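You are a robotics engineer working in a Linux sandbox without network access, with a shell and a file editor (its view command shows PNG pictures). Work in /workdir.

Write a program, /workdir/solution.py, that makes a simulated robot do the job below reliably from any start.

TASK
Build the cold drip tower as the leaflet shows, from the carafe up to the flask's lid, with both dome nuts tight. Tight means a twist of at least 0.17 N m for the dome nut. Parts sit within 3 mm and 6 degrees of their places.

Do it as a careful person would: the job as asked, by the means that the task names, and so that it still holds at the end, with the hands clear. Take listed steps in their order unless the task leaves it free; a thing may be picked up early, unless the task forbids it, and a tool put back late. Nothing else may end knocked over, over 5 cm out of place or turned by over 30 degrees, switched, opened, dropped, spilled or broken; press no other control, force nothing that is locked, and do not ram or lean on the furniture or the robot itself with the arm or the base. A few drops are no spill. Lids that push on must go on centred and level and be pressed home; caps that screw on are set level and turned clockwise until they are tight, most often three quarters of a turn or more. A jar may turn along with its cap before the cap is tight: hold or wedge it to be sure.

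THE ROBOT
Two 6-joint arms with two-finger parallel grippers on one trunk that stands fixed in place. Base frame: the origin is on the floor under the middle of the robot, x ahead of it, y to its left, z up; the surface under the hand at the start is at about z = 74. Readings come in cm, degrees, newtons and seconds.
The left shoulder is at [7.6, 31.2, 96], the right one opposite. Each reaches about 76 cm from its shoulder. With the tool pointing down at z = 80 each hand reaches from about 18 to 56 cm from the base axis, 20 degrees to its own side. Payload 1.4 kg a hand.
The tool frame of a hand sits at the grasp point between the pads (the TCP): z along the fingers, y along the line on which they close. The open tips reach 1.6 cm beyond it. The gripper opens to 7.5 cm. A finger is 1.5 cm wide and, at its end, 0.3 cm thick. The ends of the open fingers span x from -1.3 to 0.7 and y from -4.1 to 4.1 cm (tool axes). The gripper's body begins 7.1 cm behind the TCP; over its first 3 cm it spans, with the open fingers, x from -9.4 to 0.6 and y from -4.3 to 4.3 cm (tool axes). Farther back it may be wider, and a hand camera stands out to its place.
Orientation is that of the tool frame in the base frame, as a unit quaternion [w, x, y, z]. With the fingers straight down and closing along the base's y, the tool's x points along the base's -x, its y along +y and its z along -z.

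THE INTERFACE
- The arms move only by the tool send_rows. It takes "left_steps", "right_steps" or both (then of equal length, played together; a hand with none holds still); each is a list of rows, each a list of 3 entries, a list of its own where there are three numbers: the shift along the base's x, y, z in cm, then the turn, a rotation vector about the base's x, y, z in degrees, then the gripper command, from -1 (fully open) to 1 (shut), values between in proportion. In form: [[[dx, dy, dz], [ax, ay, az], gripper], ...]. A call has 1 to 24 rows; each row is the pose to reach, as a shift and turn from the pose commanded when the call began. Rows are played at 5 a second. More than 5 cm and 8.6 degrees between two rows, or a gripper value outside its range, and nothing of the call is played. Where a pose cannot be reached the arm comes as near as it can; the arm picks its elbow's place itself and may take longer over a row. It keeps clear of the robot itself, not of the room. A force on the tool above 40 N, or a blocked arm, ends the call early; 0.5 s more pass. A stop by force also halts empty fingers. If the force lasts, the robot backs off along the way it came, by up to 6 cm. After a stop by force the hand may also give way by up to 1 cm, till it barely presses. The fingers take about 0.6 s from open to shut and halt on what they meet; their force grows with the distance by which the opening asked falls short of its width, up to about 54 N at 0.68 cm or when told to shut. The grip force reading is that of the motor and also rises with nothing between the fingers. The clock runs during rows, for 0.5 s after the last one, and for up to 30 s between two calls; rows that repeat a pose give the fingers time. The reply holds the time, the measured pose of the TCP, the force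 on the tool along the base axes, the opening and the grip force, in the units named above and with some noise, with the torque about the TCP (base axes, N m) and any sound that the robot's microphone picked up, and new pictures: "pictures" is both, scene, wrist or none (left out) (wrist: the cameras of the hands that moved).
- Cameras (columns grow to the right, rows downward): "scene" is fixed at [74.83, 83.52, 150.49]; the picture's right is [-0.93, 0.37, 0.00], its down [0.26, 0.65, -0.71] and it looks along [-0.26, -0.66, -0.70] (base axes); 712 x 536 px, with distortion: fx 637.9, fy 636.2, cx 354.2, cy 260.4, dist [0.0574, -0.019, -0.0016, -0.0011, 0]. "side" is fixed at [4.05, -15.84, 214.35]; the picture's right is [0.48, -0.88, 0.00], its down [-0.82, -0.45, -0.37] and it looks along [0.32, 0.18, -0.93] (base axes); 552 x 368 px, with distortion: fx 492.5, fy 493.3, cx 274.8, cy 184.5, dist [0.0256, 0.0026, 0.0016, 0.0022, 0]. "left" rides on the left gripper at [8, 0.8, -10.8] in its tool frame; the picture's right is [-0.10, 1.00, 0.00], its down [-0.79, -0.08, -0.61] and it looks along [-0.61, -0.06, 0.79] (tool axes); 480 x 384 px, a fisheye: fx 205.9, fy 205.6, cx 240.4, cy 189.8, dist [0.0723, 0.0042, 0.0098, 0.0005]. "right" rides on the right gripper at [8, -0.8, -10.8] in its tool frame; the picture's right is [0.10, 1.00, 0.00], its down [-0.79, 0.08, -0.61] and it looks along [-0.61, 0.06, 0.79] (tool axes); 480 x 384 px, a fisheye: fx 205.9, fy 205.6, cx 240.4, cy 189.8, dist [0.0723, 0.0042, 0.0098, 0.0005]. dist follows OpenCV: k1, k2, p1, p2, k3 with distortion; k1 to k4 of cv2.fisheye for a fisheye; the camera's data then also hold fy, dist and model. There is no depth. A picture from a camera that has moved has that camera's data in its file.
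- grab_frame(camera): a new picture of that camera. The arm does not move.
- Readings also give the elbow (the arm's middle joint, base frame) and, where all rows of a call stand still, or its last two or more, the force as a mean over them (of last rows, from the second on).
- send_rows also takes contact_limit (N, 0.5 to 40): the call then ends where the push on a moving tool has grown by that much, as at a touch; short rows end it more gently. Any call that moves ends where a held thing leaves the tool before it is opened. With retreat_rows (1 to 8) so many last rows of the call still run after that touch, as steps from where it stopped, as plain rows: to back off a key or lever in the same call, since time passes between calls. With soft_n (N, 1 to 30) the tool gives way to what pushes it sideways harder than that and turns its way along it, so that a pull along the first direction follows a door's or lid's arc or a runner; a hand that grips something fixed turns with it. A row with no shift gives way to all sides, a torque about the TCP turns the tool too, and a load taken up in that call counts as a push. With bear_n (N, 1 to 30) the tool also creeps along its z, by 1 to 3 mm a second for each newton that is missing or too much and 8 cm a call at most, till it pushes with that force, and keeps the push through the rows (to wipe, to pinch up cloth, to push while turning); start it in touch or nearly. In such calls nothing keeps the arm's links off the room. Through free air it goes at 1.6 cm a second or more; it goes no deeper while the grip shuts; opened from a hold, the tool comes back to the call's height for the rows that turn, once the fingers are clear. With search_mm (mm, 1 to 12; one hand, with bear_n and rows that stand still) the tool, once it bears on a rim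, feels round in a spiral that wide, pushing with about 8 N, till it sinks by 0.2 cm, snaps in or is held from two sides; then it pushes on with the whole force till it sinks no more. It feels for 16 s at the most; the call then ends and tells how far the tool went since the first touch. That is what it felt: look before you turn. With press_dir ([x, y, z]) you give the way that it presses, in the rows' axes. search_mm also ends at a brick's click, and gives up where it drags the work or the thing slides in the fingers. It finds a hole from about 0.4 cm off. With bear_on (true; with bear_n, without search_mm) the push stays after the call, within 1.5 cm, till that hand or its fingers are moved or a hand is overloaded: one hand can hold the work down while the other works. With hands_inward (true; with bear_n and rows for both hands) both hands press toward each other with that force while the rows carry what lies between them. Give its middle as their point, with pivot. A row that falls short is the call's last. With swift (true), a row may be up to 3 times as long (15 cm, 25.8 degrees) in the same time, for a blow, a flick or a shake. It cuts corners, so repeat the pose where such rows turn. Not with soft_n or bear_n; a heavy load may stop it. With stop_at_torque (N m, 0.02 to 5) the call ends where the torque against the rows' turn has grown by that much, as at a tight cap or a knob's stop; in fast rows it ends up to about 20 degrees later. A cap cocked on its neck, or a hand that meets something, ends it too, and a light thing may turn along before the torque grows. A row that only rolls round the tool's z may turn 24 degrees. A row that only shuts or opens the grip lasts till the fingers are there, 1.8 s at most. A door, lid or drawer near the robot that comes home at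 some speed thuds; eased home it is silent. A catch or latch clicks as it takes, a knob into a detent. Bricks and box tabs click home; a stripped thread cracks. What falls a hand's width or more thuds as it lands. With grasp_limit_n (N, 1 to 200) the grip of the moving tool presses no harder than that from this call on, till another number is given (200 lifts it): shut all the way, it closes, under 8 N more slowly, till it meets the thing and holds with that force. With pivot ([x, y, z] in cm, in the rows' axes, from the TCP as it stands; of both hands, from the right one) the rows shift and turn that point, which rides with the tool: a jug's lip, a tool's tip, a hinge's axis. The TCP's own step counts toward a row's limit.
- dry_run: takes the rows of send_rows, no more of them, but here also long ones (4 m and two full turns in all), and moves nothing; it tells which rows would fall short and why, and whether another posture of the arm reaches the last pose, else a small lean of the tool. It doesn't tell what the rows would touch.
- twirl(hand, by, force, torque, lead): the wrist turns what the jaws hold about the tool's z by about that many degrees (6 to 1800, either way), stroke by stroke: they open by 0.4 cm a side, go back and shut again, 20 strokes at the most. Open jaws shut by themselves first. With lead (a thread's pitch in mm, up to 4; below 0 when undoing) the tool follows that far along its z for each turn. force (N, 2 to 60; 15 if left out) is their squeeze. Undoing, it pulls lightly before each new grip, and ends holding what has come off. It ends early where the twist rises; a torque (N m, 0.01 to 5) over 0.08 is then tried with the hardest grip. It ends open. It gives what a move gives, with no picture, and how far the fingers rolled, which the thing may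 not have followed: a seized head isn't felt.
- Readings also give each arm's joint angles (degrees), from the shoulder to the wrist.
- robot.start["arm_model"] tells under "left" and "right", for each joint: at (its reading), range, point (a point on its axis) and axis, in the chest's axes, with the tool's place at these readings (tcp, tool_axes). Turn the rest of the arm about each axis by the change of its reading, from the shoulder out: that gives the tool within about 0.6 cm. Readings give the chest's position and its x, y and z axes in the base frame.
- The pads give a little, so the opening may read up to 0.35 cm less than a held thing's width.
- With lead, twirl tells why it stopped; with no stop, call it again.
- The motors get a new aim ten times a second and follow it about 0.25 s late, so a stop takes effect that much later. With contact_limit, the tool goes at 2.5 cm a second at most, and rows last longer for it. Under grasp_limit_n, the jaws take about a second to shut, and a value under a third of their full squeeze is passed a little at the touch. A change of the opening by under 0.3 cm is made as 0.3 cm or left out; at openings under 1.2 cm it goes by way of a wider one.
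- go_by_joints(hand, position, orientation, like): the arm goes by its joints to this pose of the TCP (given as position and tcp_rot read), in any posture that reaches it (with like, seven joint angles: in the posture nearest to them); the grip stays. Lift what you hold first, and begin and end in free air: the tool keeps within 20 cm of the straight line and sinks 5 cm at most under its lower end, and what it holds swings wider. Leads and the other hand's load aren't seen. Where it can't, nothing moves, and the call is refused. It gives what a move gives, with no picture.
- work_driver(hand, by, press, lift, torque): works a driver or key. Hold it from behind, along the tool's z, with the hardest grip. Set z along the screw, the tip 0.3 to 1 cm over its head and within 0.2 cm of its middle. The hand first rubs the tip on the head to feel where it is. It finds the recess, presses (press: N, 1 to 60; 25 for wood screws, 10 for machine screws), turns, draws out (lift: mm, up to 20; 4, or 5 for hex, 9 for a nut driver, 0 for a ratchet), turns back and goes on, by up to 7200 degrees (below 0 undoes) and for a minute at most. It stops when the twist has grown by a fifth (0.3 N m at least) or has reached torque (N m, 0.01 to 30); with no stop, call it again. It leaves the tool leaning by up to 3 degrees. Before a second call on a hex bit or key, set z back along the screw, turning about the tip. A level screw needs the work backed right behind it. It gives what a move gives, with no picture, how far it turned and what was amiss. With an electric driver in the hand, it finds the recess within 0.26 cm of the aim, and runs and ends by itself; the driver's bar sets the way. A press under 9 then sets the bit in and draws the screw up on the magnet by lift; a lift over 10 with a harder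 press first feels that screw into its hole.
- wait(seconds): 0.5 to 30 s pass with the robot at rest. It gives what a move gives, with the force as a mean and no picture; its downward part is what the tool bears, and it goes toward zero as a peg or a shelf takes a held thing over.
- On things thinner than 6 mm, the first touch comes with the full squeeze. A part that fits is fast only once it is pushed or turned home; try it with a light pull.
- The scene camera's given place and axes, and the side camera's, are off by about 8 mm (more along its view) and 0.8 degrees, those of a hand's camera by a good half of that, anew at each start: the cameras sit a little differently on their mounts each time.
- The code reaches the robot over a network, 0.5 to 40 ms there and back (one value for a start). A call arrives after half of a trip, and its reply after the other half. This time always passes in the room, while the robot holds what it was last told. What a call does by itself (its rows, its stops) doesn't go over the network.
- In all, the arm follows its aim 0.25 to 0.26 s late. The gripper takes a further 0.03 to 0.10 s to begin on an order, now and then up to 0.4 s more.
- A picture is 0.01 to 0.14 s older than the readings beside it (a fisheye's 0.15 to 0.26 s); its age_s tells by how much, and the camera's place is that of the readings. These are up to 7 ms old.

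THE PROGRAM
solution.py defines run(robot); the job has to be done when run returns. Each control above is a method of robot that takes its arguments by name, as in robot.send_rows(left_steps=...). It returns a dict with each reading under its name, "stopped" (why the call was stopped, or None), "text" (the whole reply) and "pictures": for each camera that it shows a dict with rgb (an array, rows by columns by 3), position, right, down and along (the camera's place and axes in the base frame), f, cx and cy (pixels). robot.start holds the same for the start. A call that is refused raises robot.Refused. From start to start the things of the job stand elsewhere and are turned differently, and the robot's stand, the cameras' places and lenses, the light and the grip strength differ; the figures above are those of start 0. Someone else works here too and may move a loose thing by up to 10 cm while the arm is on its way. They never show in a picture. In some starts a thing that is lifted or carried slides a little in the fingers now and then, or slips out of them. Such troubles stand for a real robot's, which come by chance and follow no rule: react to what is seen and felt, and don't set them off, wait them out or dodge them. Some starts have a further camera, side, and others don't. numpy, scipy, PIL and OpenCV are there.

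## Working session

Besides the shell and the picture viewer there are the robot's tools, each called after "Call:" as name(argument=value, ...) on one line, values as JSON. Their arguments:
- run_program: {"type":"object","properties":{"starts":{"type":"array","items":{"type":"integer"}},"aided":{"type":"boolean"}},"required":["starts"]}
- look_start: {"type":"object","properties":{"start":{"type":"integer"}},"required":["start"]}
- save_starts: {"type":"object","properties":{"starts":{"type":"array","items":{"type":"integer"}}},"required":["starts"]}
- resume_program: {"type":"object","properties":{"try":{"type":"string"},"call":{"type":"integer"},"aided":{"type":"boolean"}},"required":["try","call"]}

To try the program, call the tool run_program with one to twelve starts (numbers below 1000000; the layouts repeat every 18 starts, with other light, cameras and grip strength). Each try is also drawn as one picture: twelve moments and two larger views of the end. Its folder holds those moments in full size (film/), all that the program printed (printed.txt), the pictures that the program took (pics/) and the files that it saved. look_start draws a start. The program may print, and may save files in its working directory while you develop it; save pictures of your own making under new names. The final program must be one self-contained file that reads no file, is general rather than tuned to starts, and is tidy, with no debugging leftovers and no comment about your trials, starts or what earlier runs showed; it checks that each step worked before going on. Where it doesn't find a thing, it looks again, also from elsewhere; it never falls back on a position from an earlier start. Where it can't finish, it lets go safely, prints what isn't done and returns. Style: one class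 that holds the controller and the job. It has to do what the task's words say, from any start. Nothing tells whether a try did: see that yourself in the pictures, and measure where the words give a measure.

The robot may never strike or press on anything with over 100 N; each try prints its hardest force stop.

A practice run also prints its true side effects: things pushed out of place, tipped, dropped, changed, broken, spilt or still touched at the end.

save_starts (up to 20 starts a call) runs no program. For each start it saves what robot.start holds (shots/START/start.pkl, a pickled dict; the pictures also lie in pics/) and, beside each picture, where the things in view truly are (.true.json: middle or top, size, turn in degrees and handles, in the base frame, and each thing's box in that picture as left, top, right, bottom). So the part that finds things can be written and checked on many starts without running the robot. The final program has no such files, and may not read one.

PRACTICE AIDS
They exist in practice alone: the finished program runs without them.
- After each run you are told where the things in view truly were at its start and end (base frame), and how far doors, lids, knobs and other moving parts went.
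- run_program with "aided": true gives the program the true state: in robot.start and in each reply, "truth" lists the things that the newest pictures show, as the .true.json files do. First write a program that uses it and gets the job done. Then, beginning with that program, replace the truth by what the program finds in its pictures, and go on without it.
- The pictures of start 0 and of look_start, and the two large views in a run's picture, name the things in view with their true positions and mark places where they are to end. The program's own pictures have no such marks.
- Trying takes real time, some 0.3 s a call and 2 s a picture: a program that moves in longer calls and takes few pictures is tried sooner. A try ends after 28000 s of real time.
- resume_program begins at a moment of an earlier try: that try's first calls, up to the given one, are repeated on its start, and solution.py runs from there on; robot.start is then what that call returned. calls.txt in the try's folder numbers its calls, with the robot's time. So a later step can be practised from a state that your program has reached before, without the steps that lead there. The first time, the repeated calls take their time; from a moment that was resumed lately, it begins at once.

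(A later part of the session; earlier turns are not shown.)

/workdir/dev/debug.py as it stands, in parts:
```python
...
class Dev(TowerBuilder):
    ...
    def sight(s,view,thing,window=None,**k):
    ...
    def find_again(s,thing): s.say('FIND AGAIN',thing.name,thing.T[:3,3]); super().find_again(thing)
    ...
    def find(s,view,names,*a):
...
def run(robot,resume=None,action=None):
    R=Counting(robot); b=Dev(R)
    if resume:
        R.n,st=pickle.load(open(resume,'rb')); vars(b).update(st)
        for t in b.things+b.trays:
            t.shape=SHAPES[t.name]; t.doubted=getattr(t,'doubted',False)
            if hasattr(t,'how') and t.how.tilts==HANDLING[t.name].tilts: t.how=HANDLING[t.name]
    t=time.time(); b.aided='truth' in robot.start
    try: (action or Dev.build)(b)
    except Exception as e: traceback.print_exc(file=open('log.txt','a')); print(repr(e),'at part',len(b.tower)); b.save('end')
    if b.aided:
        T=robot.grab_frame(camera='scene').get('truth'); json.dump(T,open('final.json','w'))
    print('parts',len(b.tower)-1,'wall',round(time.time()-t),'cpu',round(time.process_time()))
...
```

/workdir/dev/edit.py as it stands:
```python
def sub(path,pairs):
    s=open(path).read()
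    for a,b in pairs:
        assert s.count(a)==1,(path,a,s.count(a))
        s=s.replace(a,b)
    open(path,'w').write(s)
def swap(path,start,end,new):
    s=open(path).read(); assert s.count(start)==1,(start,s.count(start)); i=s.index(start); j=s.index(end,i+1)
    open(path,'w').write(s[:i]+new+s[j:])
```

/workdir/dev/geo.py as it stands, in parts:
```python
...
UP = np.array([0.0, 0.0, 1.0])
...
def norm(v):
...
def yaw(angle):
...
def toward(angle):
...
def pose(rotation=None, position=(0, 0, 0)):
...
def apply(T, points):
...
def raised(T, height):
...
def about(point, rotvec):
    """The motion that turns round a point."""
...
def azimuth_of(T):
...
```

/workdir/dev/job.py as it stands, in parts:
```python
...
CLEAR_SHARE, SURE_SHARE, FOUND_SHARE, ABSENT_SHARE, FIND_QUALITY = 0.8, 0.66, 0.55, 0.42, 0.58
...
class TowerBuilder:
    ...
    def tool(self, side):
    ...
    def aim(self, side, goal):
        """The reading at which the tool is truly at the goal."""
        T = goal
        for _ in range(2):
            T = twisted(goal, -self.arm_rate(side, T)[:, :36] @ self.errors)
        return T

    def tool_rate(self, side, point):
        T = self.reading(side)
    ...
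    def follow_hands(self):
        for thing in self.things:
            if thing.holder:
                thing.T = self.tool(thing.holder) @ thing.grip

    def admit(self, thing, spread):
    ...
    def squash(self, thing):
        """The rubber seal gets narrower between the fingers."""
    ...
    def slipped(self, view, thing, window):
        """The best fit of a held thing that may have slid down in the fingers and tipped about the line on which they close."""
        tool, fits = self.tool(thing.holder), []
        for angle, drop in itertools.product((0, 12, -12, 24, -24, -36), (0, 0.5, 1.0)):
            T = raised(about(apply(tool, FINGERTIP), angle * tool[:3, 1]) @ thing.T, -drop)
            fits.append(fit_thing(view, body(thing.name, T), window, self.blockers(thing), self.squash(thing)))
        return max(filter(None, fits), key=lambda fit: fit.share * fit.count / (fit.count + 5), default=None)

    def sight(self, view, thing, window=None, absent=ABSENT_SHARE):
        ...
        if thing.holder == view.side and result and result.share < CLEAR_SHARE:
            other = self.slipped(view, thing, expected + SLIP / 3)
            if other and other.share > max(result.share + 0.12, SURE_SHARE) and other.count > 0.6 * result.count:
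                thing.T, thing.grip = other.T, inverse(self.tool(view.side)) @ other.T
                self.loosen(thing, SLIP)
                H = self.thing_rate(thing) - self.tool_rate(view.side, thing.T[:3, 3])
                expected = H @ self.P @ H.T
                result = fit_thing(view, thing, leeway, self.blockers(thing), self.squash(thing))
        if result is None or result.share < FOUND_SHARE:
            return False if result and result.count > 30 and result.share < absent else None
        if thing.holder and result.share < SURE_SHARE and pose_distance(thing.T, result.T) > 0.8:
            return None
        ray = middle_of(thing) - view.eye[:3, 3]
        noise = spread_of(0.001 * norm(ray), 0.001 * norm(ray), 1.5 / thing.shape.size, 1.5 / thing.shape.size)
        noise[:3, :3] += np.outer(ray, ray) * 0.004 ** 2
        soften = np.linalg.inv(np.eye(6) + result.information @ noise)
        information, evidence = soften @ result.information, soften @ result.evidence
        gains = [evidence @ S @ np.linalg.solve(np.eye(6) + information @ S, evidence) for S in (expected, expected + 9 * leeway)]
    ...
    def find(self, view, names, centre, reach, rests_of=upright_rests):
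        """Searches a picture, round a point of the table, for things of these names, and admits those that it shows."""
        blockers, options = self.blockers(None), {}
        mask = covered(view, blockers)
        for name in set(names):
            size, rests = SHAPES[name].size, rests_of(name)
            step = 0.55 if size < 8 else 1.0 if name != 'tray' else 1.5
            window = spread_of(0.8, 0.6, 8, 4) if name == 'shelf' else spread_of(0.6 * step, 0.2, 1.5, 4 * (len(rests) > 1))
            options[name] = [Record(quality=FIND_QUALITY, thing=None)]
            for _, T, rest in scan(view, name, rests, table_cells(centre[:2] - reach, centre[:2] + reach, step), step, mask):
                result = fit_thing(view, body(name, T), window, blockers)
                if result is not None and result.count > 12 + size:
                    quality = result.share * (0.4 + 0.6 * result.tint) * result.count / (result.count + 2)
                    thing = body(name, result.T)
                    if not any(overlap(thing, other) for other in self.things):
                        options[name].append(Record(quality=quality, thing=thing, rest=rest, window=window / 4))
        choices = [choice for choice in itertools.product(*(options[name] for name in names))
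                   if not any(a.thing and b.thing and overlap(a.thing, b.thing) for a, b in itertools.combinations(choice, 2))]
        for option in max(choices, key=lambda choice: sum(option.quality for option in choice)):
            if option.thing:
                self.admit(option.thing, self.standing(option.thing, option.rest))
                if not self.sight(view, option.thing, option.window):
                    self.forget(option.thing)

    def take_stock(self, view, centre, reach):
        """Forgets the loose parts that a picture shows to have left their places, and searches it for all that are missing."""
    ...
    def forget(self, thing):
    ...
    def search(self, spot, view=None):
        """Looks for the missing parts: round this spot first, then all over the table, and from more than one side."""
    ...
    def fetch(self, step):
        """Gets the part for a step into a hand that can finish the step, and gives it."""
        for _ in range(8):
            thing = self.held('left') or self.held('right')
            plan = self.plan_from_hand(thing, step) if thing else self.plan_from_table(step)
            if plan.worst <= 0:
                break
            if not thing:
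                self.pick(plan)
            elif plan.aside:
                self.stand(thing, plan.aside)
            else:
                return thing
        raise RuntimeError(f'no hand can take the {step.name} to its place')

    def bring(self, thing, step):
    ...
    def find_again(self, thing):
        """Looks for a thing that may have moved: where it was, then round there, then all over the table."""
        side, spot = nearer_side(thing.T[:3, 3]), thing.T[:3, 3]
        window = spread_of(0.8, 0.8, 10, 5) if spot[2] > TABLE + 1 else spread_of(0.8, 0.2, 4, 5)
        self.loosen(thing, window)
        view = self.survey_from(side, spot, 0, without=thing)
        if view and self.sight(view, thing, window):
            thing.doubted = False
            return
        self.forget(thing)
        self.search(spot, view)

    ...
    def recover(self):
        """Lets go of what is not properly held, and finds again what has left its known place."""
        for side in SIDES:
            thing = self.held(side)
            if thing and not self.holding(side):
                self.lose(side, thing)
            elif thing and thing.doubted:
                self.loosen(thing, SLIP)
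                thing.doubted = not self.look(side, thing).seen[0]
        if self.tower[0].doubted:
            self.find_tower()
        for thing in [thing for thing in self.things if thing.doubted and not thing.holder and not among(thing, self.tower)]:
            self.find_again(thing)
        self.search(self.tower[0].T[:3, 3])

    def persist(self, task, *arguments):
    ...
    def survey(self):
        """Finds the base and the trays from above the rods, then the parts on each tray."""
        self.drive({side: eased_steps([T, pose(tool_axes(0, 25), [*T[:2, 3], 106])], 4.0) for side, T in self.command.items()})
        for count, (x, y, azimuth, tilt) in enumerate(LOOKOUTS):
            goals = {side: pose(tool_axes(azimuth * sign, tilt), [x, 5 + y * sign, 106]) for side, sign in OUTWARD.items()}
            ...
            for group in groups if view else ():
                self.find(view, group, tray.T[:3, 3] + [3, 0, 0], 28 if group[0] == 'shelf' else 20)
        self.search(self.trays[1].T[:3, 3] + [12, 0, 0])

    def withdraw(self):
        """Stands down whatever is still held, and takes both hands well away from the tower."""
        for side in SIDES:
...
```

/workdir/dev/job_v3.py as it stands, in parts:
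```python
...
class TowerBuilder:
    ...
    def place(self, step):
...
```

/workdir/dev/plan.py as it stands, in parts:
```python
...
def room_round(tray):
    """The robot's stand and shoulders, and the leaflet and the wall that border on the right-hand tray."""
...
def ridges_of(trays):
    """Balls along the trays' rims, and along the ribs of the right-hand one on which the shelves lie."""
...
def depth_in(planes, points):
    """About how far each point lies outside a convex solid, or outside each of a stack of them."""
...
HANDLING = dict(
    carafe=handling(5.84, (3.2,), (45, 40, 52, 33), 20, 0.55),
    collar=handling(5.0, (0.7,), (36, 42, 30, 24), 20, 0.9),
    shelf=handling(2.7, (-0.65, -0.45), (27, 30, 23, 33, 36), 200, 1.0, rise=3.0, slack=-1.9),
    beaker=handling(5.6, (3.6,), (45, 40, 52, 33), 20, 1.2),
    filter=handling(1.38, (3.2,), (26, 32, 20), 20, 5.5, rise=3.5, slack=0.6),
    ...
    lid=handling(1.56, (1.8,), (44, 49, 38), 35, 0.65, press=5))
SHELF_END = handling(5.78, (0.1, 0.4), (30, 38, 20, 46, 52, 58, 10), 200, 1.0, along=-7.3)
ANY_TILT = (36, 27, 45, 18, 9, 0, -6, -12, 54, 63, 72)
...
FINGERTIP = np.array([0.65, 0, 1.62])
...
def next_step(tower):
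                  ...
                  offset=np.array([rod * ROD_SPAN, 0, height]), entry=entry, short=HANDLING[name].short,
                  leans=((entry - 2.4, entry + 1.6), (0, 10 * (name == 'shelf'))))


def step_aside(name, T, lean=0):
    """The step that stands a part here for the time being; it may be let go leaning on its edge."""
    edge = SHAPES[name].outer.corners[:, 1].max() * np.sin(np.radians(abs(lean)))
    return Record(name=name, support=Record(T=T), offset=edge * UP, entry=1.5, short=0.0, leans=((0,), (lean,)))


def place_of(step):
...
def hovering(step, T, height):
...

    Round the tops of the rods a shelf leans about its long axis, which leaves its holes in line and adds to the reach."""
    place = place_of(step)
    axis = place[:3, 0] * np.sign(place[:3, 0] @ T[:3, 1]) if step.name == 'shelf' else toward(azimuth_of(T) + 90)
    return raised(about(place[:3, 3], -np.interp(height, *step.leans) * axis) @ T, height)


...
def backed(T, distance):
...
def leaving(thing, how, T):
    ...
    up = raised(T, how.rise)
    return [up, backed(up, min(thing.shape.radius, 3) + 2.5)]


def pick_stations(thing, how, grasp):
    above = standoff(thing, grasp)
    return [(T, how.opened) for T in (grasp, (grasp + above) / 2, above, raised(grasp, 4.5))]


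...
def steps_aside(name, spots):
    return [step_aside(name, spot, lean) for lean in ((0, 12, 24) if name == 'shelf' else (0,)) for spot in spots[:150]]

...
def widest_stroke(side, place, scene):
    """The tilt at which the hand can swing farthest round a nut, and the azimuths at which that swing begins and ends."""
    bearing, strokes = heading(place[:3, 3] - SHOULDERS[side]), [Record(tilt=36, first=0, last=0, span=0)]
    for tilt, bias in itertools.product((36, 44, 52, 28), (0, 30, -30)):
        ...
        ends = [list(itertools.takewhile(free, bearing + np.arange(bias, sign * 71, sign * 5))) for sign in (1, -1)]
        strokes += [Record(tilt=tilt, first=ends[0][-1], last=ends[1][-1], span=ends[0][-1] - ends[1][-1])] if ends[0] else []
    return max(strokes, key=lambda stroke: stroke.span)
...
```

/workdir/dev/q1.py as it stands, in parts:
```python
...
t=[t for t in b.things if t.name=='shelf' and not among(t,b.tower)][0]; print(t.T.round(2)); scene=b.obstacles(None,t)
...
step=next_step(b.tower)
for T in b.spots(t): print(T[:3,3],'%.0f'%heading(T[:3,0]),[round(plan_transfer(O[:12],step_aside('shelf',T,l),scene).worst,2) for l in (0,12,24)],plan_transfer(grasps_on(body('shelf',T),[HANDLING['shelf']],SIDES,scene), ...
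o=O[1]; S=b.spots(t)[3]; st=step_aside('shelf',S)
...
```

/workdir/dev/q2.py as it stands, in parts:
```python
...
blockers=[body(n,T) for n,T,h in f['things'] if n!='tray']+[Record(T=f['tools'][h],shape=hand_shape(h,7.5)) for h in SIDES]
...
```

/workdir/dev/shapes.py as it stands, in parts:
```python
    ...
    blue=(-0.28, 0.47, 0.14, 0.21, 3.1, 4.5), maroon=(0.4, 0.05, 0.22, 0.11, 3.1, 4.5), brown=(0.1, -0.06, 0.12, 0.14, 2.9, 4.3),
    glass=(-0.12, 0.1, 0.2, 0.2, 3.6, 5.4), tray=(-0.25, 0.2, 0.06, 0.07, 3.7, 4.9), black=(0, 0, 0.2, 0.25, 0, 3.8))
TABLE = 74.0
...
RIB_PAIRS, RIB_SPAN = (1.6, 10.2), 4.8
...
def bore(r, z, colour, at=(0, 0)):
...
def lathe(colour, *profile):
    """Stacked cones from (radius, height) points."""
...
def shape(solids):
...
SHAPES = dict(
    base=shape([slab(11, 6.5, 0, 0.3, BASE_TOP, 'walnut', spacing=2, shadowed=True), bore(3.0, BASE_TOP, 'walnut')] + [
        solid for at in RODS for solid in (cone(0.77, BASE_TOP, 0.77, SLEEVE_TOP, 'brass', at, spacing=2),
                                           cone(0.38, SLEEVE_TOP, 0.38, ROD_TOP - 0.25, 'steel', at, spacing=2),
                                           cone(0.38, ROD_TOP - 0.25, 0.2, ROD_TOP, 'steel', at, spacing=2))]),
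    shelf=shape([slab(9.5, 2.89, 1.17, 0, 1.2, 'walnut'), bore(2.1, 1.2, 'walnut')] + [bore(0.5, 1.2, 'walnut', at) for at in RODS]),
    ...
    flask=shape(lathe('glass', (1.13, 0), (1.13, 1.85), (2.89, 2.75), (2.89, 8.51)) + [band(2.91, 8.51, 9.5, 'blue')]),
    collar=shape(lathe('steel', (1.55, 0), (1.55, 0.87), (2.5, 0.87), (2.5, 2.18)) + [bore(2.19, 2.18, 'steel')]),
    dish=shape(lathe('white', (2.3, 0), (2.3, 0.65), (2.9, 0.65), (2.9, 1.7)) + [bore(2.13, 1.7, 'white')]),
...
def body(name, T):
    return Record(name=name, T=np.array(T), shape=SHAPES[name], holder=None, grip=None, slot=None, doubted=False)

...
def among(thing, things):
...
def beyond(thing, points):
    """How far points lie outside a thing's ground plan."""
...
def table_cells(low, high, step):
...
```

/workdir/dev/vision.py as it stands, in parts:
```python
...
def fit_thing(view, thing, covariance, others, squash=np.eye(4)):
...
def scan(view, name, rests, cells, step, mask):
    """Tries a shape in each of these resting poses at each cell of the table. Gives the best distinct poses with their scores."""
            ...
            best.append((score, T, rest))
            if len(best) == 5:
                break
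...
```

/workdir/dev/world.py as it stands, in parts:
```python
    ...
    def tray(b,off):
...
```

View /workdir/v/s.png

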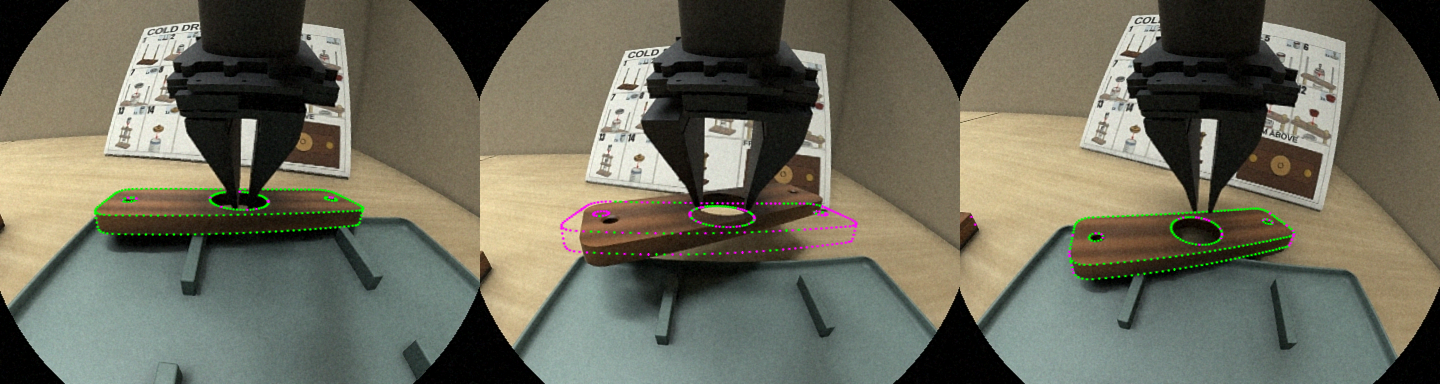

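```bash
cd /workdir/dev; cat > e1.py <<'E'
from edit import *
sub('shapes.py',[("glass=(-0.12, 0.1, 0.2, 0.2, 3.6, 5.4), tray","bright=(-0.09, 0.17, 0.09, 0.12, 3.5, 5.6),\n    glass=(-0.12, 0.1, 0.2, 0.2, 3.6, 5.4), tray"),
("collar=shape(lathe('steel', (1.55, 0), (1.55, 0.87), (2.5, 0.87), (2.5, 2.18)) + [bore(2.19, 2.18, 'steel')])","collar=shape(lathe('bright', (1.55, 0), (1.55, 0.87), (2.5, 0.87), (2.5, 2.18)) + [bore(2.19, 2.18, 'bright')])")])
sub('vision.py',[("if len(best) == 5:","if len(best) == 7:")])
sub('plan.py',[
("""                  leans=((entry - 2.4, entry + 1.6), (0, 10 * (name == 'shelf'))))""","""                  leans=((entry - 2.4, entry + 1.6), (0, 10 * (name == 'shelf'))), footing=np.zeros(2))"""),
("""    edge = SHAPES[name].outer.corners[:, 1].max() * np.sin(np.radians(abs(lean)))
    return Record(name=name, support=Record(T=T), offset=edge * UP, entry=1.5, short=0.0, leans=((0,), (lean,)))
""","""    footing = np.minimum(SHAPES[name].outer.corners[:, :2].max(0), RIB_SPAN)
    return Record(name=name, support=Record(T=T), offset=np.zeros(3), entry=1.5, short=0.0, leans=((0,), (lean,)), footing=footing)
"""),
("""    place = place_of(step)
    axis = place[:3, 0] * np.sign(place[:3, 0] @ T[:3, 1]) if step.name == 'shelf' else toward(azimuth_of(T) + 90)
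    return raised(about(place[:3, 3], -np.interp(height, *step.leans) * axis) @ T, height)
""","""    place, lean, axis = place_of(step), np.interp(height, *step.leans), toward(azimuth_of(T) + 90)
    if not step.footing.any():
        axis = place[:3, 0] * np.sign(place[:3, 0] @ axis)
    edge = norm(axis @ place[:3, 1::-1] * step.footing) * np.sin(np.radians(abs(lean)))
    return raised(about(place[:3, 3], -lean * axis) @ T, height + edge)
"""),
("    return [up, backed(up, min(thing.shape.radius, 3) + 2.5)]","    return [up] if how is SHELF_END else [up, backed(up, min(thing.shape.radius, 3) + 2.5)]"),
("200, 1.0, along=-7.3)","200, 1.0, rise=3.0, along=-7.3)"),
("    return [(T, how.opened) for T in (grasp, (grasp + above) / 2, above, raised(grasp, 4.5))]",
 "    return [(grasp, how.width)] * how.inside + [(T, how.opened) for T in (grasp, (grasp + above) / 2, above, raised(grasp, 4.5))]"),
("for lean in ((0, 12, 24) if name == 'shelf' else (0,))","for lean in ((0, 12, -8, 24) if name == 'shelf' else (0,))"),
("    strokes = ","    strokes = ") if 0 else ("span=ends[0][-1] - ends[1][-1])]","span=int(ends[0][-1] - ends[1][-1]))]"),
])
sub('job.py',[
("""        for angle, drop in itertools.product((0, 12, -12, 24, -24, -36), (0, 0.5, 1.0)):
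            T = raised(about(apply(tool, FINGERTIP), angle * tool[:3, 1]) @ thing.T, -drop)
            fits.append(fit_thing(view, body(thing.name, T), window, self.blockers(thing), self.squash(thing)))
""","""        poses = [raised(about(apply(tool, FINGERTIP), angle * tool[:3, 1]) @ thing.T, -drop)
                 for angle, drop in itertools.product((0, 12, -12, 24, -24, -36), (0, 0.5, 1.0))]
        poses += [thing.T @ pose(yaw(angle)) for angle in (-24, -16, -8, 8, 16, 24) if thing.how.inside]
        fits = [fit_thing(view, body(thing.name, T), window, self.blockers(thing), self.squash(thing)) for T in poses]
"""),
("        tool, fits = self.tool(thing.holder), []\n","        tool = self.tool(thing.holder)\n"),
("""        if result is None or result.share < FOUND_SHARE:
            return False if""","""        thing.share = result.share if result else 0.0
        if thing.share < FOUND_SHARE:
            return False if"""),
("""            options[name] = [Record(quality=FIND_QUALITY, thing=None)]
            for _, T, rest in scan(view, name, rests, table_cells(centre[:2] - reach, centre[:2] + reach, step), step, mask):
""","""            options[name] = [Record(quality=FIND_QUALITY, thing=None)]
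            cells = table_cells(centre[:2] - reach, centre[:2] + reach, step)
            free = [depth_in(solid.planes, cells + UP) > 0 for solid in self.room]
            free += [beyond(thing, cells) > 0 for thing in self.things if not thing.holder and thing.shape.round and size < 8]
            for _, T, rest in scan(view, name, rests, cells[np.all(free, 0)], step, mask):
"""),
("""                    self.forget(option.thing)
""","""                    self.forget(option.thing)
                option.thing.doubted = option.quality < SURE_SHARE and option.thing.shape.size < 15
"""),
("""        if view and self.sight(view, thing, window):
            thing.doubted = False""","""        if view and self.sight(view, thing, window) and thing.share > SURE_SHARE:
            thing.doubted = False"""),
("""                self.find(view, group, tray.T[:3, 3] + [3, 0, 0], 28 if group[0] == 'shelf' else 20)
""","""                self.find(view, group, tray.T[:3, 3] + [3, 0, 0], 28 if group[0] == 'shelf' else 20)
            if view:
                self.sight(view, tray)
        self.room, self.ridges = room_round(self.trays[1]), ridges_of(self.trays)
"""),
("""        raise RuntimeError(f'no hand can take the {step.name} to its place')
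""","""        for thing in self.things:
            thing.doubted |= thing.name == step.name and not among(thing, self.tower)
        raise RuntimeError(f'no hand can take the {step.name} to its place')
"""),
("""        for thing in [thing for thing in self.things if thing.doubted and not thing.holder and not among(thing, self.tower)]:
            self.find_again(thing)
        self.search(self.tower[0].T[:3, 3])
""","""        for _ in range(2):
            for thing in [thing for thing in self.things if thing.doubted and not thing.holder and not among(thing, self.tower)]:
                self.find_again(thing)
            self.search(self.tower[0].T[:3, 3])
"""),
])
sub('shapes.py',[("slot=None, doubted=False)","slot=None, doubted=False, share=0.0)")])
sub('debug.py',[("t.doubted=getattr(t,'doubted',False)","t.doubted=getattr(t,'doubted',False); t.share=getattr(t,'share',0)"),
("            if hasattr(t,'how') and t.how.tilts==HANDLING[t.name].tilts: t.how=HANDLING[t.name]","            if hasattr(t,'how'): t.how=HANDLING[t.name] if t.how.tilts==HANDLING[t.name].tilts else SHELF_END if t.how.along<0 else t.how")])
E
python3 e1.py; sed -i 's/^b=offline.*start16.*$//; s/^for t in b.things+b.trays.*$//; s/for l in (0,12,24)/for l in (0,12,-8)/' q1.py; OMP_NUM_THREADS=1 python3 q1.py | sed -n 13,24p | cut -c1-200; OMP_NUM_THREADS=1 python3 q2.py; grep -h "find.*\(flas\|dish\)" ../runs/04[37]*/log.txt | cut -c1-130
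```

```text
[(58.00000000014386, np.float64(0.3070910214615087)), (58.00000000014386, np.float64(0.5897972905310308))]
[ 55.97 -17.95  75.54] 87 [np.float64(-0.29), -9.0, np.float64(0.31)] 0.6000000000000001
[ 55.97 -17.95  75.54] 75 [np.float64(-0.28), np.float64(-4.03), np.float64(0.31)] 0.6000000000000001
[ 55.97 -17.95  75.54] 99 [-9.0, -9.0, -9.0] 0.6000000000000001
[ 55.97 -17.95  75.54] 63 [np.float64(-0.26), np.float64(-4.02), np.float64(0.31)] 0.6000000000000001
[ 55.97 -17.95  75.54] 111 [-9.0, -9.0, -9.0] 0.6000000000000001
[ 64.56 -18.4   75.54] 87 [-9.0, -9.0, -9.0] 0.6000000000000001
[ 64.56 -18.4   75.54] 99 [-9.0, -9.0, -9.0] 0.6000000000000001
[ 64.56 -18.4   75.54] 75 [np.float64(-0.28), np.float64(-4.03), np.float64(0.31)] 0.6000000000000001
[ 64.56 -18.4   75.54] 111 [-9.0, -9.0, -9.0] 0.6000000000000001
[ 64.56 -18.4   75.54] 63 [np.float64(-0.26), np.float64(-4.02), np.float64(0.31)] 0.6000000000000001
62.98895123964627 [ 52.22 -25.31  77.35]
collar 0.50 [33.01 37.87 74.4 ] 0.69 0.95 49
collar 0.47 [33.56 29.62 74.4 ] 0.50 0.93 49
collar 0.45 [24.21 42.27 74.4 ] 0.47 0.50 53
collar 0.45 [33.56 46.67 74.4 ] 0.81 0.94 47
collar 0.44 [50.06 38.97 74.4 ] 0.58 0.78 52
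collar 0.44 [46.21 39.52 74.4 ] 0.33 0.75 40
collar 0.41 [49.51 40.62 74.4 ] 0.53 0.78 52
dish 0.46 [34.11 29.62 74.4 ] 1.00 0.79 52
dish 0.43 [33.56 46.67 74.4 ] 0.63 0.89 49
dish 0.37 [53.36 29.07 74.4 ] 0.41 0.57 58
dish 0.36 [50.06 40.07 74.4 ] 0.63 0.47 59
dish 0.36 [24.21 42.27 74.4 ] 0.45 0.61 57
dish 0.33 [46.76 39.52 74.4 ] 0.33 0.56 45
dish 0.32 [48.41 40.07 74.4 ] 0.63 0.48 60
1.0 0.9535197220451168 47.0 [33.65 46.54 74.37]
[[ 4.97 -0.17  0.23]
 [ 5.09 -0.15  0.24]
 [ 5.27 -0.13  0.25]]
[9 10s]   f4 find l ['flask', 'beaker', 'carafe'] flas:0.87/0.7/75 beak:0.88/0.8/76 cara:0.95/0.8/61 flask err[ 0.19 -0.08  0.05] 
[9 10s]   f4 find l ['dish', 'collar', 'filter'] dish:1.00/1.0/61 coll:1.00/1.0/53 filt:0.96/1.0/50 dish err[0.32 0.08 0.05] lean 
[9 10s]   f4 find l ['flask', 'beaker', 'carafe'] flas:0.91/0.7/79 beak:0.91/0.8/76 cara:0.94/0.8/39 flask err[ 0.38 -0.24  0.06] 
[9 10s]   f4 find l ['dish', 'collar', 'filter'] dish:1.00/1.0/59 coll:0.98/0.9/51 filt:0.96/1.0/50 dish err[ 0.34 -0.15  0.05] le
[6 8s]   f3 find l ['flask', 'beaker', 'carafe'] flas:0.85/0.7/81 beak:0.91/0.8/74 cara:0.95/0.8/44 flask err[ 0.71 -0.14  0.06] l
[6 8s]   f3 find l ['dish', 'collar', 'filter'] dish:1.00/1.0/59 coll:0.97/1.0/57 filt:0.93/1.0/50 dish err[ 0.38 -0.01  0.06] lea
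[9 10s]   f4 find l ['flask', 'beaker', 'carafe'] flas:0.87/0.7/75 beak:0.90/0.8/74 cara:0.89/0.8/47 flask err[ 0.3  -0.22  0.06] 
[9 10s]   f4 find l ['dish', 'collar', 'filter'] dish:1.00/1.0/60 coll:0.96/1.0/53 filt:0.96/1.0/50 dish err[ 0.21 -0.17  0.05] le
[6 8s]   f3 find l ['flask', 'beaker', 'carafe'] flas:0.93/0.7/84 beak:0.93/0.8/76 cara:0.90/0.8/61 flask err[0.21 0.05 0.05] lean
[6 8s]   f3 find l ['dish', 'collar', 'filter'] dish:1.00/1.0/61 coll:1.00/1.0/51 filt:0.96/1.0/50 dish err[0.28 0.08 0.05] lean 0
[6 8s]   f3 find l ['flask', 'beaker', 'carafe'] flas:0.80/0.6/77 beak:0.78/0.7/67 cara:0.82/0.6/53 flask err[ 0.1  -0.04  0.05] l
[6 8s]   f3 find l ['dish', 'collar', 'filter'] dish:1.00/1.0/54 coll:0.66/1.0/44 filt:1.00/1.0/44 dish err[ 0.22 -0.02  0.05] lea
[6 8s]   f3 find l ['flask', 'beaker', 'carafe'] flas:0.86/0.7/81 beak:0.86/0.8/76 cara:0.87/0.8/52 flask err[0.01 0.25 0.05] lean
[6 8s]   f3 find l ['dish', 'collar', 'filter'] dish:1.00/1.0/59 coll:0.98/1.0/55 filt:0.98/1.0/48 dish err[0.11 0.3  0.05] lean 0
[392 482s]   f192 find r ['flask']  
[394 486s]   f193 find l ['flask'] flas:0.81/0.7/81 flask err[-0.06  0.34  0.04] lean 0.1/0
[409 522s]   f200 find r ['flask']  
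[411 526s]   f201 find l ['flask'] flas:0.83/0.6/79 flask err[-0.06  0.38  0.04] lean 0.0/0
[9 10s]   f4 find l ['flask', 'beaker', 'carafe'] flas:0.94/0.7/77 beak:0.86/0.7/69 cara:0.91/0.8/53 flask err[ 0.02 -0.33  0.05] 
[9 10s]   f4 find l ['dish', 'collar', 'filter'] dish:1.00/0.9/54 coll:1.00/1.0/45 filt:0.98/1.0/44 dish err[ 0.01 -0.3   0.05] le
[6 8s]   f3 find l ['flask', 'beaker', 'carafe'] flas:0.88/0.7/71 beak:0.93/0.8/74 cara:0.85/0.9/43 flask err[-0.28  0.04  0.04] l
[6 8s]   f3 find l ['dish', 'collar', 'filter'] dish:1.00/1.0/60 coll:1.00/1.0/53 filt:0.96/1.0/50 dish err[-0.08  0.09  0.05] lea
[6 8s]   f3 find l ['flask', 'beaker', 'carafe'] flas:0.89/0.7/84 beak:0.92/0.8/76 cara:0.92/0.8/42 flask err[ 0.51 -0.31  0.06] l
[6 8s]   f3 find l ['dish', 'collar', 'filter'] dish:0.98/1.0/61 coll:1.00/1.0/55 filt:0.91/1.0/50 dish err[ 0.4  -0.36  0.06] lea
[9 10s]   f4 find l ['flask', 'beaker', 'carafe'] flas:0.86/0.6/77 beak:0.89/0.8/76 cara:0.94/0.9/53 flask err[ 0.32 -0.24  0.05] 
[9 10s]   f4 find l ['dish', 'collar', 'filter'] dish:1.00/1.0/61 coll:0.98/1.0/53 filt:0.98/1.0/50 dish err[ 0.3  -0.15  0.05] le
[6 9s]   f3 find l ['flask', 'beaker', 'carafe'] flas:0.91/0.7/81 beak:0.90/0.8/76 cara:0.92/0.9/53 flask err[ 0.18 -0.18  0.05] l
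[6 9s]   f3 find l ['dish', 'collar', 'filter'] dish:1.00/1.0/62 coll:1.00/1.0/51 filt:0.94/1.0/50 dish err[ 0.25 -0.18  0.05] lea
[6 8s]   f3 find l ['flask', 'beaker', 'carafe'] flas:0.83/0.7/73 beak:0.87/0.7/73 cara:0.81/0.8/45 flask err[-0.35  0.34  0.04] l
[6 8s]   f3 find l ['dish', 'collar', 'filter'] dish:1.00/1.0/59 coll:0.94/0.7/52 filt:0.98/1.0/48 dish err[-0.18  0.34  0.04] lea
[6 8s]   f3 find l ['flask', 'beaker', 'carafe'] flas:0.86/0.6/71 beak:0.91/0.8/76 cara:0.95/0.9/40 flask err[0.11 0.39 0.05] lean
[6 8s]   f3 find l ['dish', 'collar', 'filter'] dish:0.98/1.0/61 filt:0.96/1.0/50 dish err[0.17 0.36 0.05] lean 0.0/0 | filter err
[6 8s]   f3 find l ['flask', 'beaker', 'carafe'] flas:0.91/0.6/76 beak:0.87/0.7/67 cara:0.93/0.8/50 flask err[ 0.12 -0.13  0.05] l
[6 8s]   f3 find l ['dish', 'collar', 'filter'] dish:1.00/0.8/52 filt:1.00/1.0/44 dish err[ 0.1  -0.    0.05] lean 0.0/0 | filter 
[9 10s]   f4 find l ['flask', 'beaker', 'carafe'] flas:0.72/0.7/79 beak:0.83/0.7/78 cara:0.78/0.8/50 flask err[ 0.56 -1.3   0.06] 
[9 10s]   f4 find l ['dish', 'collar', 'filter'] dish:0.95/0.9/63 coll:0.87/0.7/55 filt:0.94/1.0/48 dish err[ 0.04 -0.83  0.07] le
```

```bash
cd /workdir/dev; cat > e1.py <<'E'
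from edit import *
sub('vision.py',[("if len(best) == 7:","if len(best) == 10:")])
sub('job.py',[("""                result = fit_thing(view, body(name, T), window, blockers)
""","""                result = fit_thing(view, body(name, T), window, blockers)
                if result is not None and result.share > ABSENT_SHARE:
                    result = fit_thing(view, body(name, result.T), window / 2, blockers)
""")])
E
python3 e1.py
```

```text
(no output)
```

Call:
run_program(starts=[36,31,34,43], aided=true)

```text
start 36: the program ran to its end; ended at 1069 s after 809 calls; force stops 0; side effects: none; picture: runs/048_start36/film.png
truly, at the start (base frame, cm): drip tower base middle [52.6, 10.1, 87.8], turned -18.0 degrees; small carafe middle [56.6, 52.0, 78.7], turned -83.0 degrees; drip collar middle [48.2, 51.8, 75.5], turned 81.0 degrees; tower shelf middle [60.3, -12.4, 76.1], turned 69.0 degrees; tower shelf middle [49.7, -18.9, 76.2], turned -89.0 degrees; spacer tube middle [42.2, -9.0, 79.6], turned -89.0 degrees; spacer tube middle [42.7, -29.0, 79.6], turned -89.0 degrees; grounds beaker middle [57.6, 43.6, 78.0], turned -83.0 degrees; stem filter middle [48.2, 42.4, 76.7], turned -83.0 degrees; spreader dish middle [49.2, 34.0, 75.2], turned -83.0 degrees; drip valve middle [41.0, -19.1, 76.4], turned -89.0 degrees; flask seal middle [38.2, 45.8, 75.5], turned -83.0 degrees; water flask middle [58.6, 35.1, 79.1], turned -83.0 degrees; flask lid middle [39.3, 36.8, 75.9], turned -83.0 degrees; dome nut middle [36.6, -11.7, 75.6], turned 91.0 degrees; dome nut middle [37.0, -26.7, 75.6], turned 91.0 degrees
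truly, at the end (base frame, cm): drip tower base middle [40.1, 6.2, 87.8], turned -83.0 degrees; small carafe middle [40.1, 6.2, 79.9], turned -73.0 degrees; drip collar middle [40.2, 6.2, 84.4], turned 11.0 degrees; tower shelf middle [40.1, 6.2, 99.8], turned 97.0 degrees; tower shelf middle [40.2, 6.2, 88.1], turned -83.0 degrees; spacer tube middle [39.1, 13.9, 93.9], turned -92.0 degrees; spacer tube middle [41.0, -1.5, 93.9], turned -56.0 degrees; grounds beaker middle [40.3, 6.1, 91.1], turned -58.0 degrees; stem filter middle [40.4, 6.1, 91.4], turned -118.0 degrees; spreader dish middle [40.3, 6.1, 94.9], turned -108.0 degrees; drip valve middle [40.0, 6.2, 100.2], turned -81.0 degrees; flask seal middle [40.0, 6.3, 101.9], turned -147.0 degrees; water flask middle [40.0, 6.3, 105.9], turned -117.0 degrees; flask lid middle [40.0, 6.4, 111.5], turned -132.0 degrees; dome nut middle [39.1, 13.9, 101.6], turned 84.0 degrees; dome nut middle [41.1, -1.6, 101.6], turned 94.0 degrees
The tower is built.
parts 15 wall 1731 cpu 146

start 31: the program ran to its end; ended at 259 s after 135 calls; force stops 0; side effects: none; picture: runs/048_start31/film.png
truly, at the start (base frame, cm): drip tower base middle [50.9, 12.1, 87.8], turned 92.0 degrees; small carafe middle [61.7, 49.7, 78.7], turned -91.0 degrees; drip collar middle [52.2, 49.9, 75.5], turned -91.0 degrees; tower shelf middle [70.3, -3.0, 75.7], turned 64.0 degrees; tower shelf middle [56.2, -22.4, 76.1], turned -109.0 degrees; spacer tube middle [49.1, -7.3, 79.6], turned -93.0 degrees; spacer tube middle [48.2, -27.3, 79.6], turned -93.0 degrees; grounds beaker middle [61.6, 41.2, 78.0], turned -91.0 degrees; stem filter middle [52.1, 41.4, 76.7], turned -91.0 degrees; spreader dish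 middle [51.9, 32.9, 75.2], turned -91.0 degrees; drip valve middle [47.1, -17.2, 76.4], turned -93.0 degrees; flask seal middle [42.7, 46.1, 75.5], turned -91.0 degrees; water flask middle [61.4, 32.7, 79.1], turned -91.0 degrees; flask lid middle [42.5, 37.1, 75.9], turned -91.0 degrees; dome nut middle [43.3, -9.5, 75.6], turned 87.0 degrees; dome nut middle [42.6, -24.5, 75.6], turned 87.0 degrees
truly, at the end (base frame, cm): drip tower base middle [51.0, 12.1, 87.8], turned 91.0 degrees; small carafe middle [61.7, 49.7, 78.7], turned -91.0 degrees; drip collar middle [52.2, 49.9, 75.5], turned -91.0 degrees; tower shelf middle [70.3, -3.0, 75.7], turned 64.0 degrees; tower shelf middle [56.2, -22.4, 76.1], turned -109.0 degrees; spacer tube middle [49.1, -7.3, 79.6], turned -93.0 degrees; spacer tube middle [48.2, -27.3, 79.6], turned -93.0 degrees; grounds beaker middle [61.6, 41.2, 78.0], turned -91.0 degrees; stem filter middle [52.1, 41.4, 76.7], turned -91.0 degrees; spreader dish middle [51.9, 32.9, 75.2], turned -91.0 degrees; drip valve middle [47.1, -17.2, 76.4], turned -93.0 degrees; flask seal middle [42.7, 46.1, 75.5], turned -91.0 degrees; water flask middle [61.4, 32.7, 79.1], turned -91.0 degrees; flask lid middle [42.5, 37.1, 75.9], turned -91.0 degrees; dome nut middle [43.3, -9.5, 75.6], turned 87.0 degrees; dome nut middle [42.6, -24.5, 75.6], turned 87.0 degrees
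Stopped: stopped in row 5 (right hand): the arm was blocked; the commanded pose is now the measured one. Not done: carafe, collar, shelf, beaker, filter, dish, spacer, spacer, shelf, nut, nut, valve, seal, flask, lid
parts 0 wall 280 cpu 99

start 34: the program ran to its end; ended at 618 s after 498 calls; force stops 0; side effects: tower nut0 is still touched; picture: runs/048_start34/film.png
truly, at the start (base frame, cm): drip tower base middle [39.9, 7.9, 87.8], turned 133.0 degrees; small carafe middle [42.9, 48.2, 78.7], turned 108.0 degrees; drip collar middle [33.4, 46.6, 75.5], turned -87.0 degrees; tower shelf middle [47.1, -17.1, 76.1], turned 85.0 degrees; tower shelf middle [38.1, -26.5, 76.0], turned 87.0 degrees; spacer tube middle [28.2, -14.1, 79.6], turned -92.0 degrees; spacer tube middle [27.6, -34.0, 79.6], turned -92.0 degrees; grounds beaker middle [43.3, 38.6, 78.0], turned -87.0 degrees; stem filter middle [33.8, 38.1, 76.7], turned -87.0 degrees; spreader dish middle [34.3, 29.6, 75.2], turned -87.0 degrees; drip valve middle [26.4, -24.0, 76.4], turned -92.0 degrees; flask seal middle [24.1, 42.2, 75.5], turned -87.0 degrees; water flask middle [43.7, 30.1, 79.1], turned -87.0 degrees; flask lid middle [24.6, 33.2, 75.9], turned -87.0 degrees; dome nut middle [22.4, -16.4, 75.6], turned 88.0 degrees; dome nut middle [22.0, -31.4, 75.6], turned 88.0 degrees
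truly, at the end (base frame, cm): 
Stopped: cannot find the base. Not done: nut, nut, valve, seal, flask, lid
The right hand stays where it is: the nut cannot be brought to its place
parts 9 wall 985 cpu 103

start 43: the program ran to its end; ended at 65 s after 45 calls; force stops 0; side effects: none; picture: runs/048_start43/film.png
truly, at the start (base frame, cm): drip tower base middle [62.3, 8.3, 87.8], turned 147.0 degrees; small carafe middle [63.8, 44.7, 78.7], turned -90.0 degrees; drip collar middle [54.3, 44.7, 75.5], turned -90.0 degrees; tower shelf middle [69.4, -19.0, 75.9], turned -92.0 degrees; tower shelf middle [56.1, -23.0, 76.2], turned -92.0 degrees; spacer tube middle [49.3, -12.7, 79.6], turned -92.0 degrees; spacer tube middle [48.5, -32.7, 79.6], turned -92.0 degrees; grounds beaker middle [63.8, 36.2, 78.0], turned -90.0 degrees; stem filter middle [52.7, 38.4, 76.7], turned -84.0 degrees; spreader dish middle [54.3, 27.7, 75.2], turned -90.0 degrees; drip valve middle [47.4, -22.6, 76.4], turned -92.0 degrees; flask seal middle [44.8, 40.7, 75.5], turned -90.0 degrees; water flask middle [63.8, 27.7, 79.1], turned -90.0 degrees; flask lid middle [44.8, 31.7, 75.9], turned -90.0 degrees; dome nut middle [43.5, -15.0, 75.6], turned 88.0 degrees; dome nut middle [42.9, -30.0, 75.6], turned 88.0 degrees
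truly, at the end (base frame, cm): drip tower base middle [62.3, 8.3, 87.8], turned 147.0 degrees; small carafe middle [63.8, 44.7, 78.7], turned -90.0 degrees; drip collar middle [54.3, 44.7, 75.5], turned -90.0 degrees; tower shelf middle [69.4, -19.0, 75.9], turned -92.0 degrees; tower shelf middle [56.1, -23.0, 76.2], turned -92.0 degrees; spacer tube middle [49.3, -12.7, 79.6], turned -92.0 degrees; spacer tube middle [48.5, -32.7, 79.6], turned -92.0 degrees; grounds beaker middle [63.8, 36.2, 78.0], turned -90.0 degrees; stem filter middle [52.7, 38.4, 76.7], turned -84.0 degrees; spreader dish middle [54.3, 27.7, 75.2], turned -90.0 degrees; drip valve middle [47.4, -22.6, 76.4], turned -92.0 degrees; flask seal middle [44.8, 40.7, 75.5], turned -90.0 degrees; water flask middle [63.8, 27.7, 79.1], turned -90.0 degrees; flask lid middle [44.8, 31.7, 75.9], turned -90.0 degrees; dome nut middle [43.5, -15.0, 75.6], turned 88.0 degrees; dome nut middle [42.9, -30.0, 75.6], turned 88.0 degrees
Stopped: cannot find: filter. Not done: carafe, collar, shelf, beaker, filter, dish, spacer, spacer, shelf, nut, nut, valve, seal, flask, lid
parts 0 wall 74 cpu 19
```

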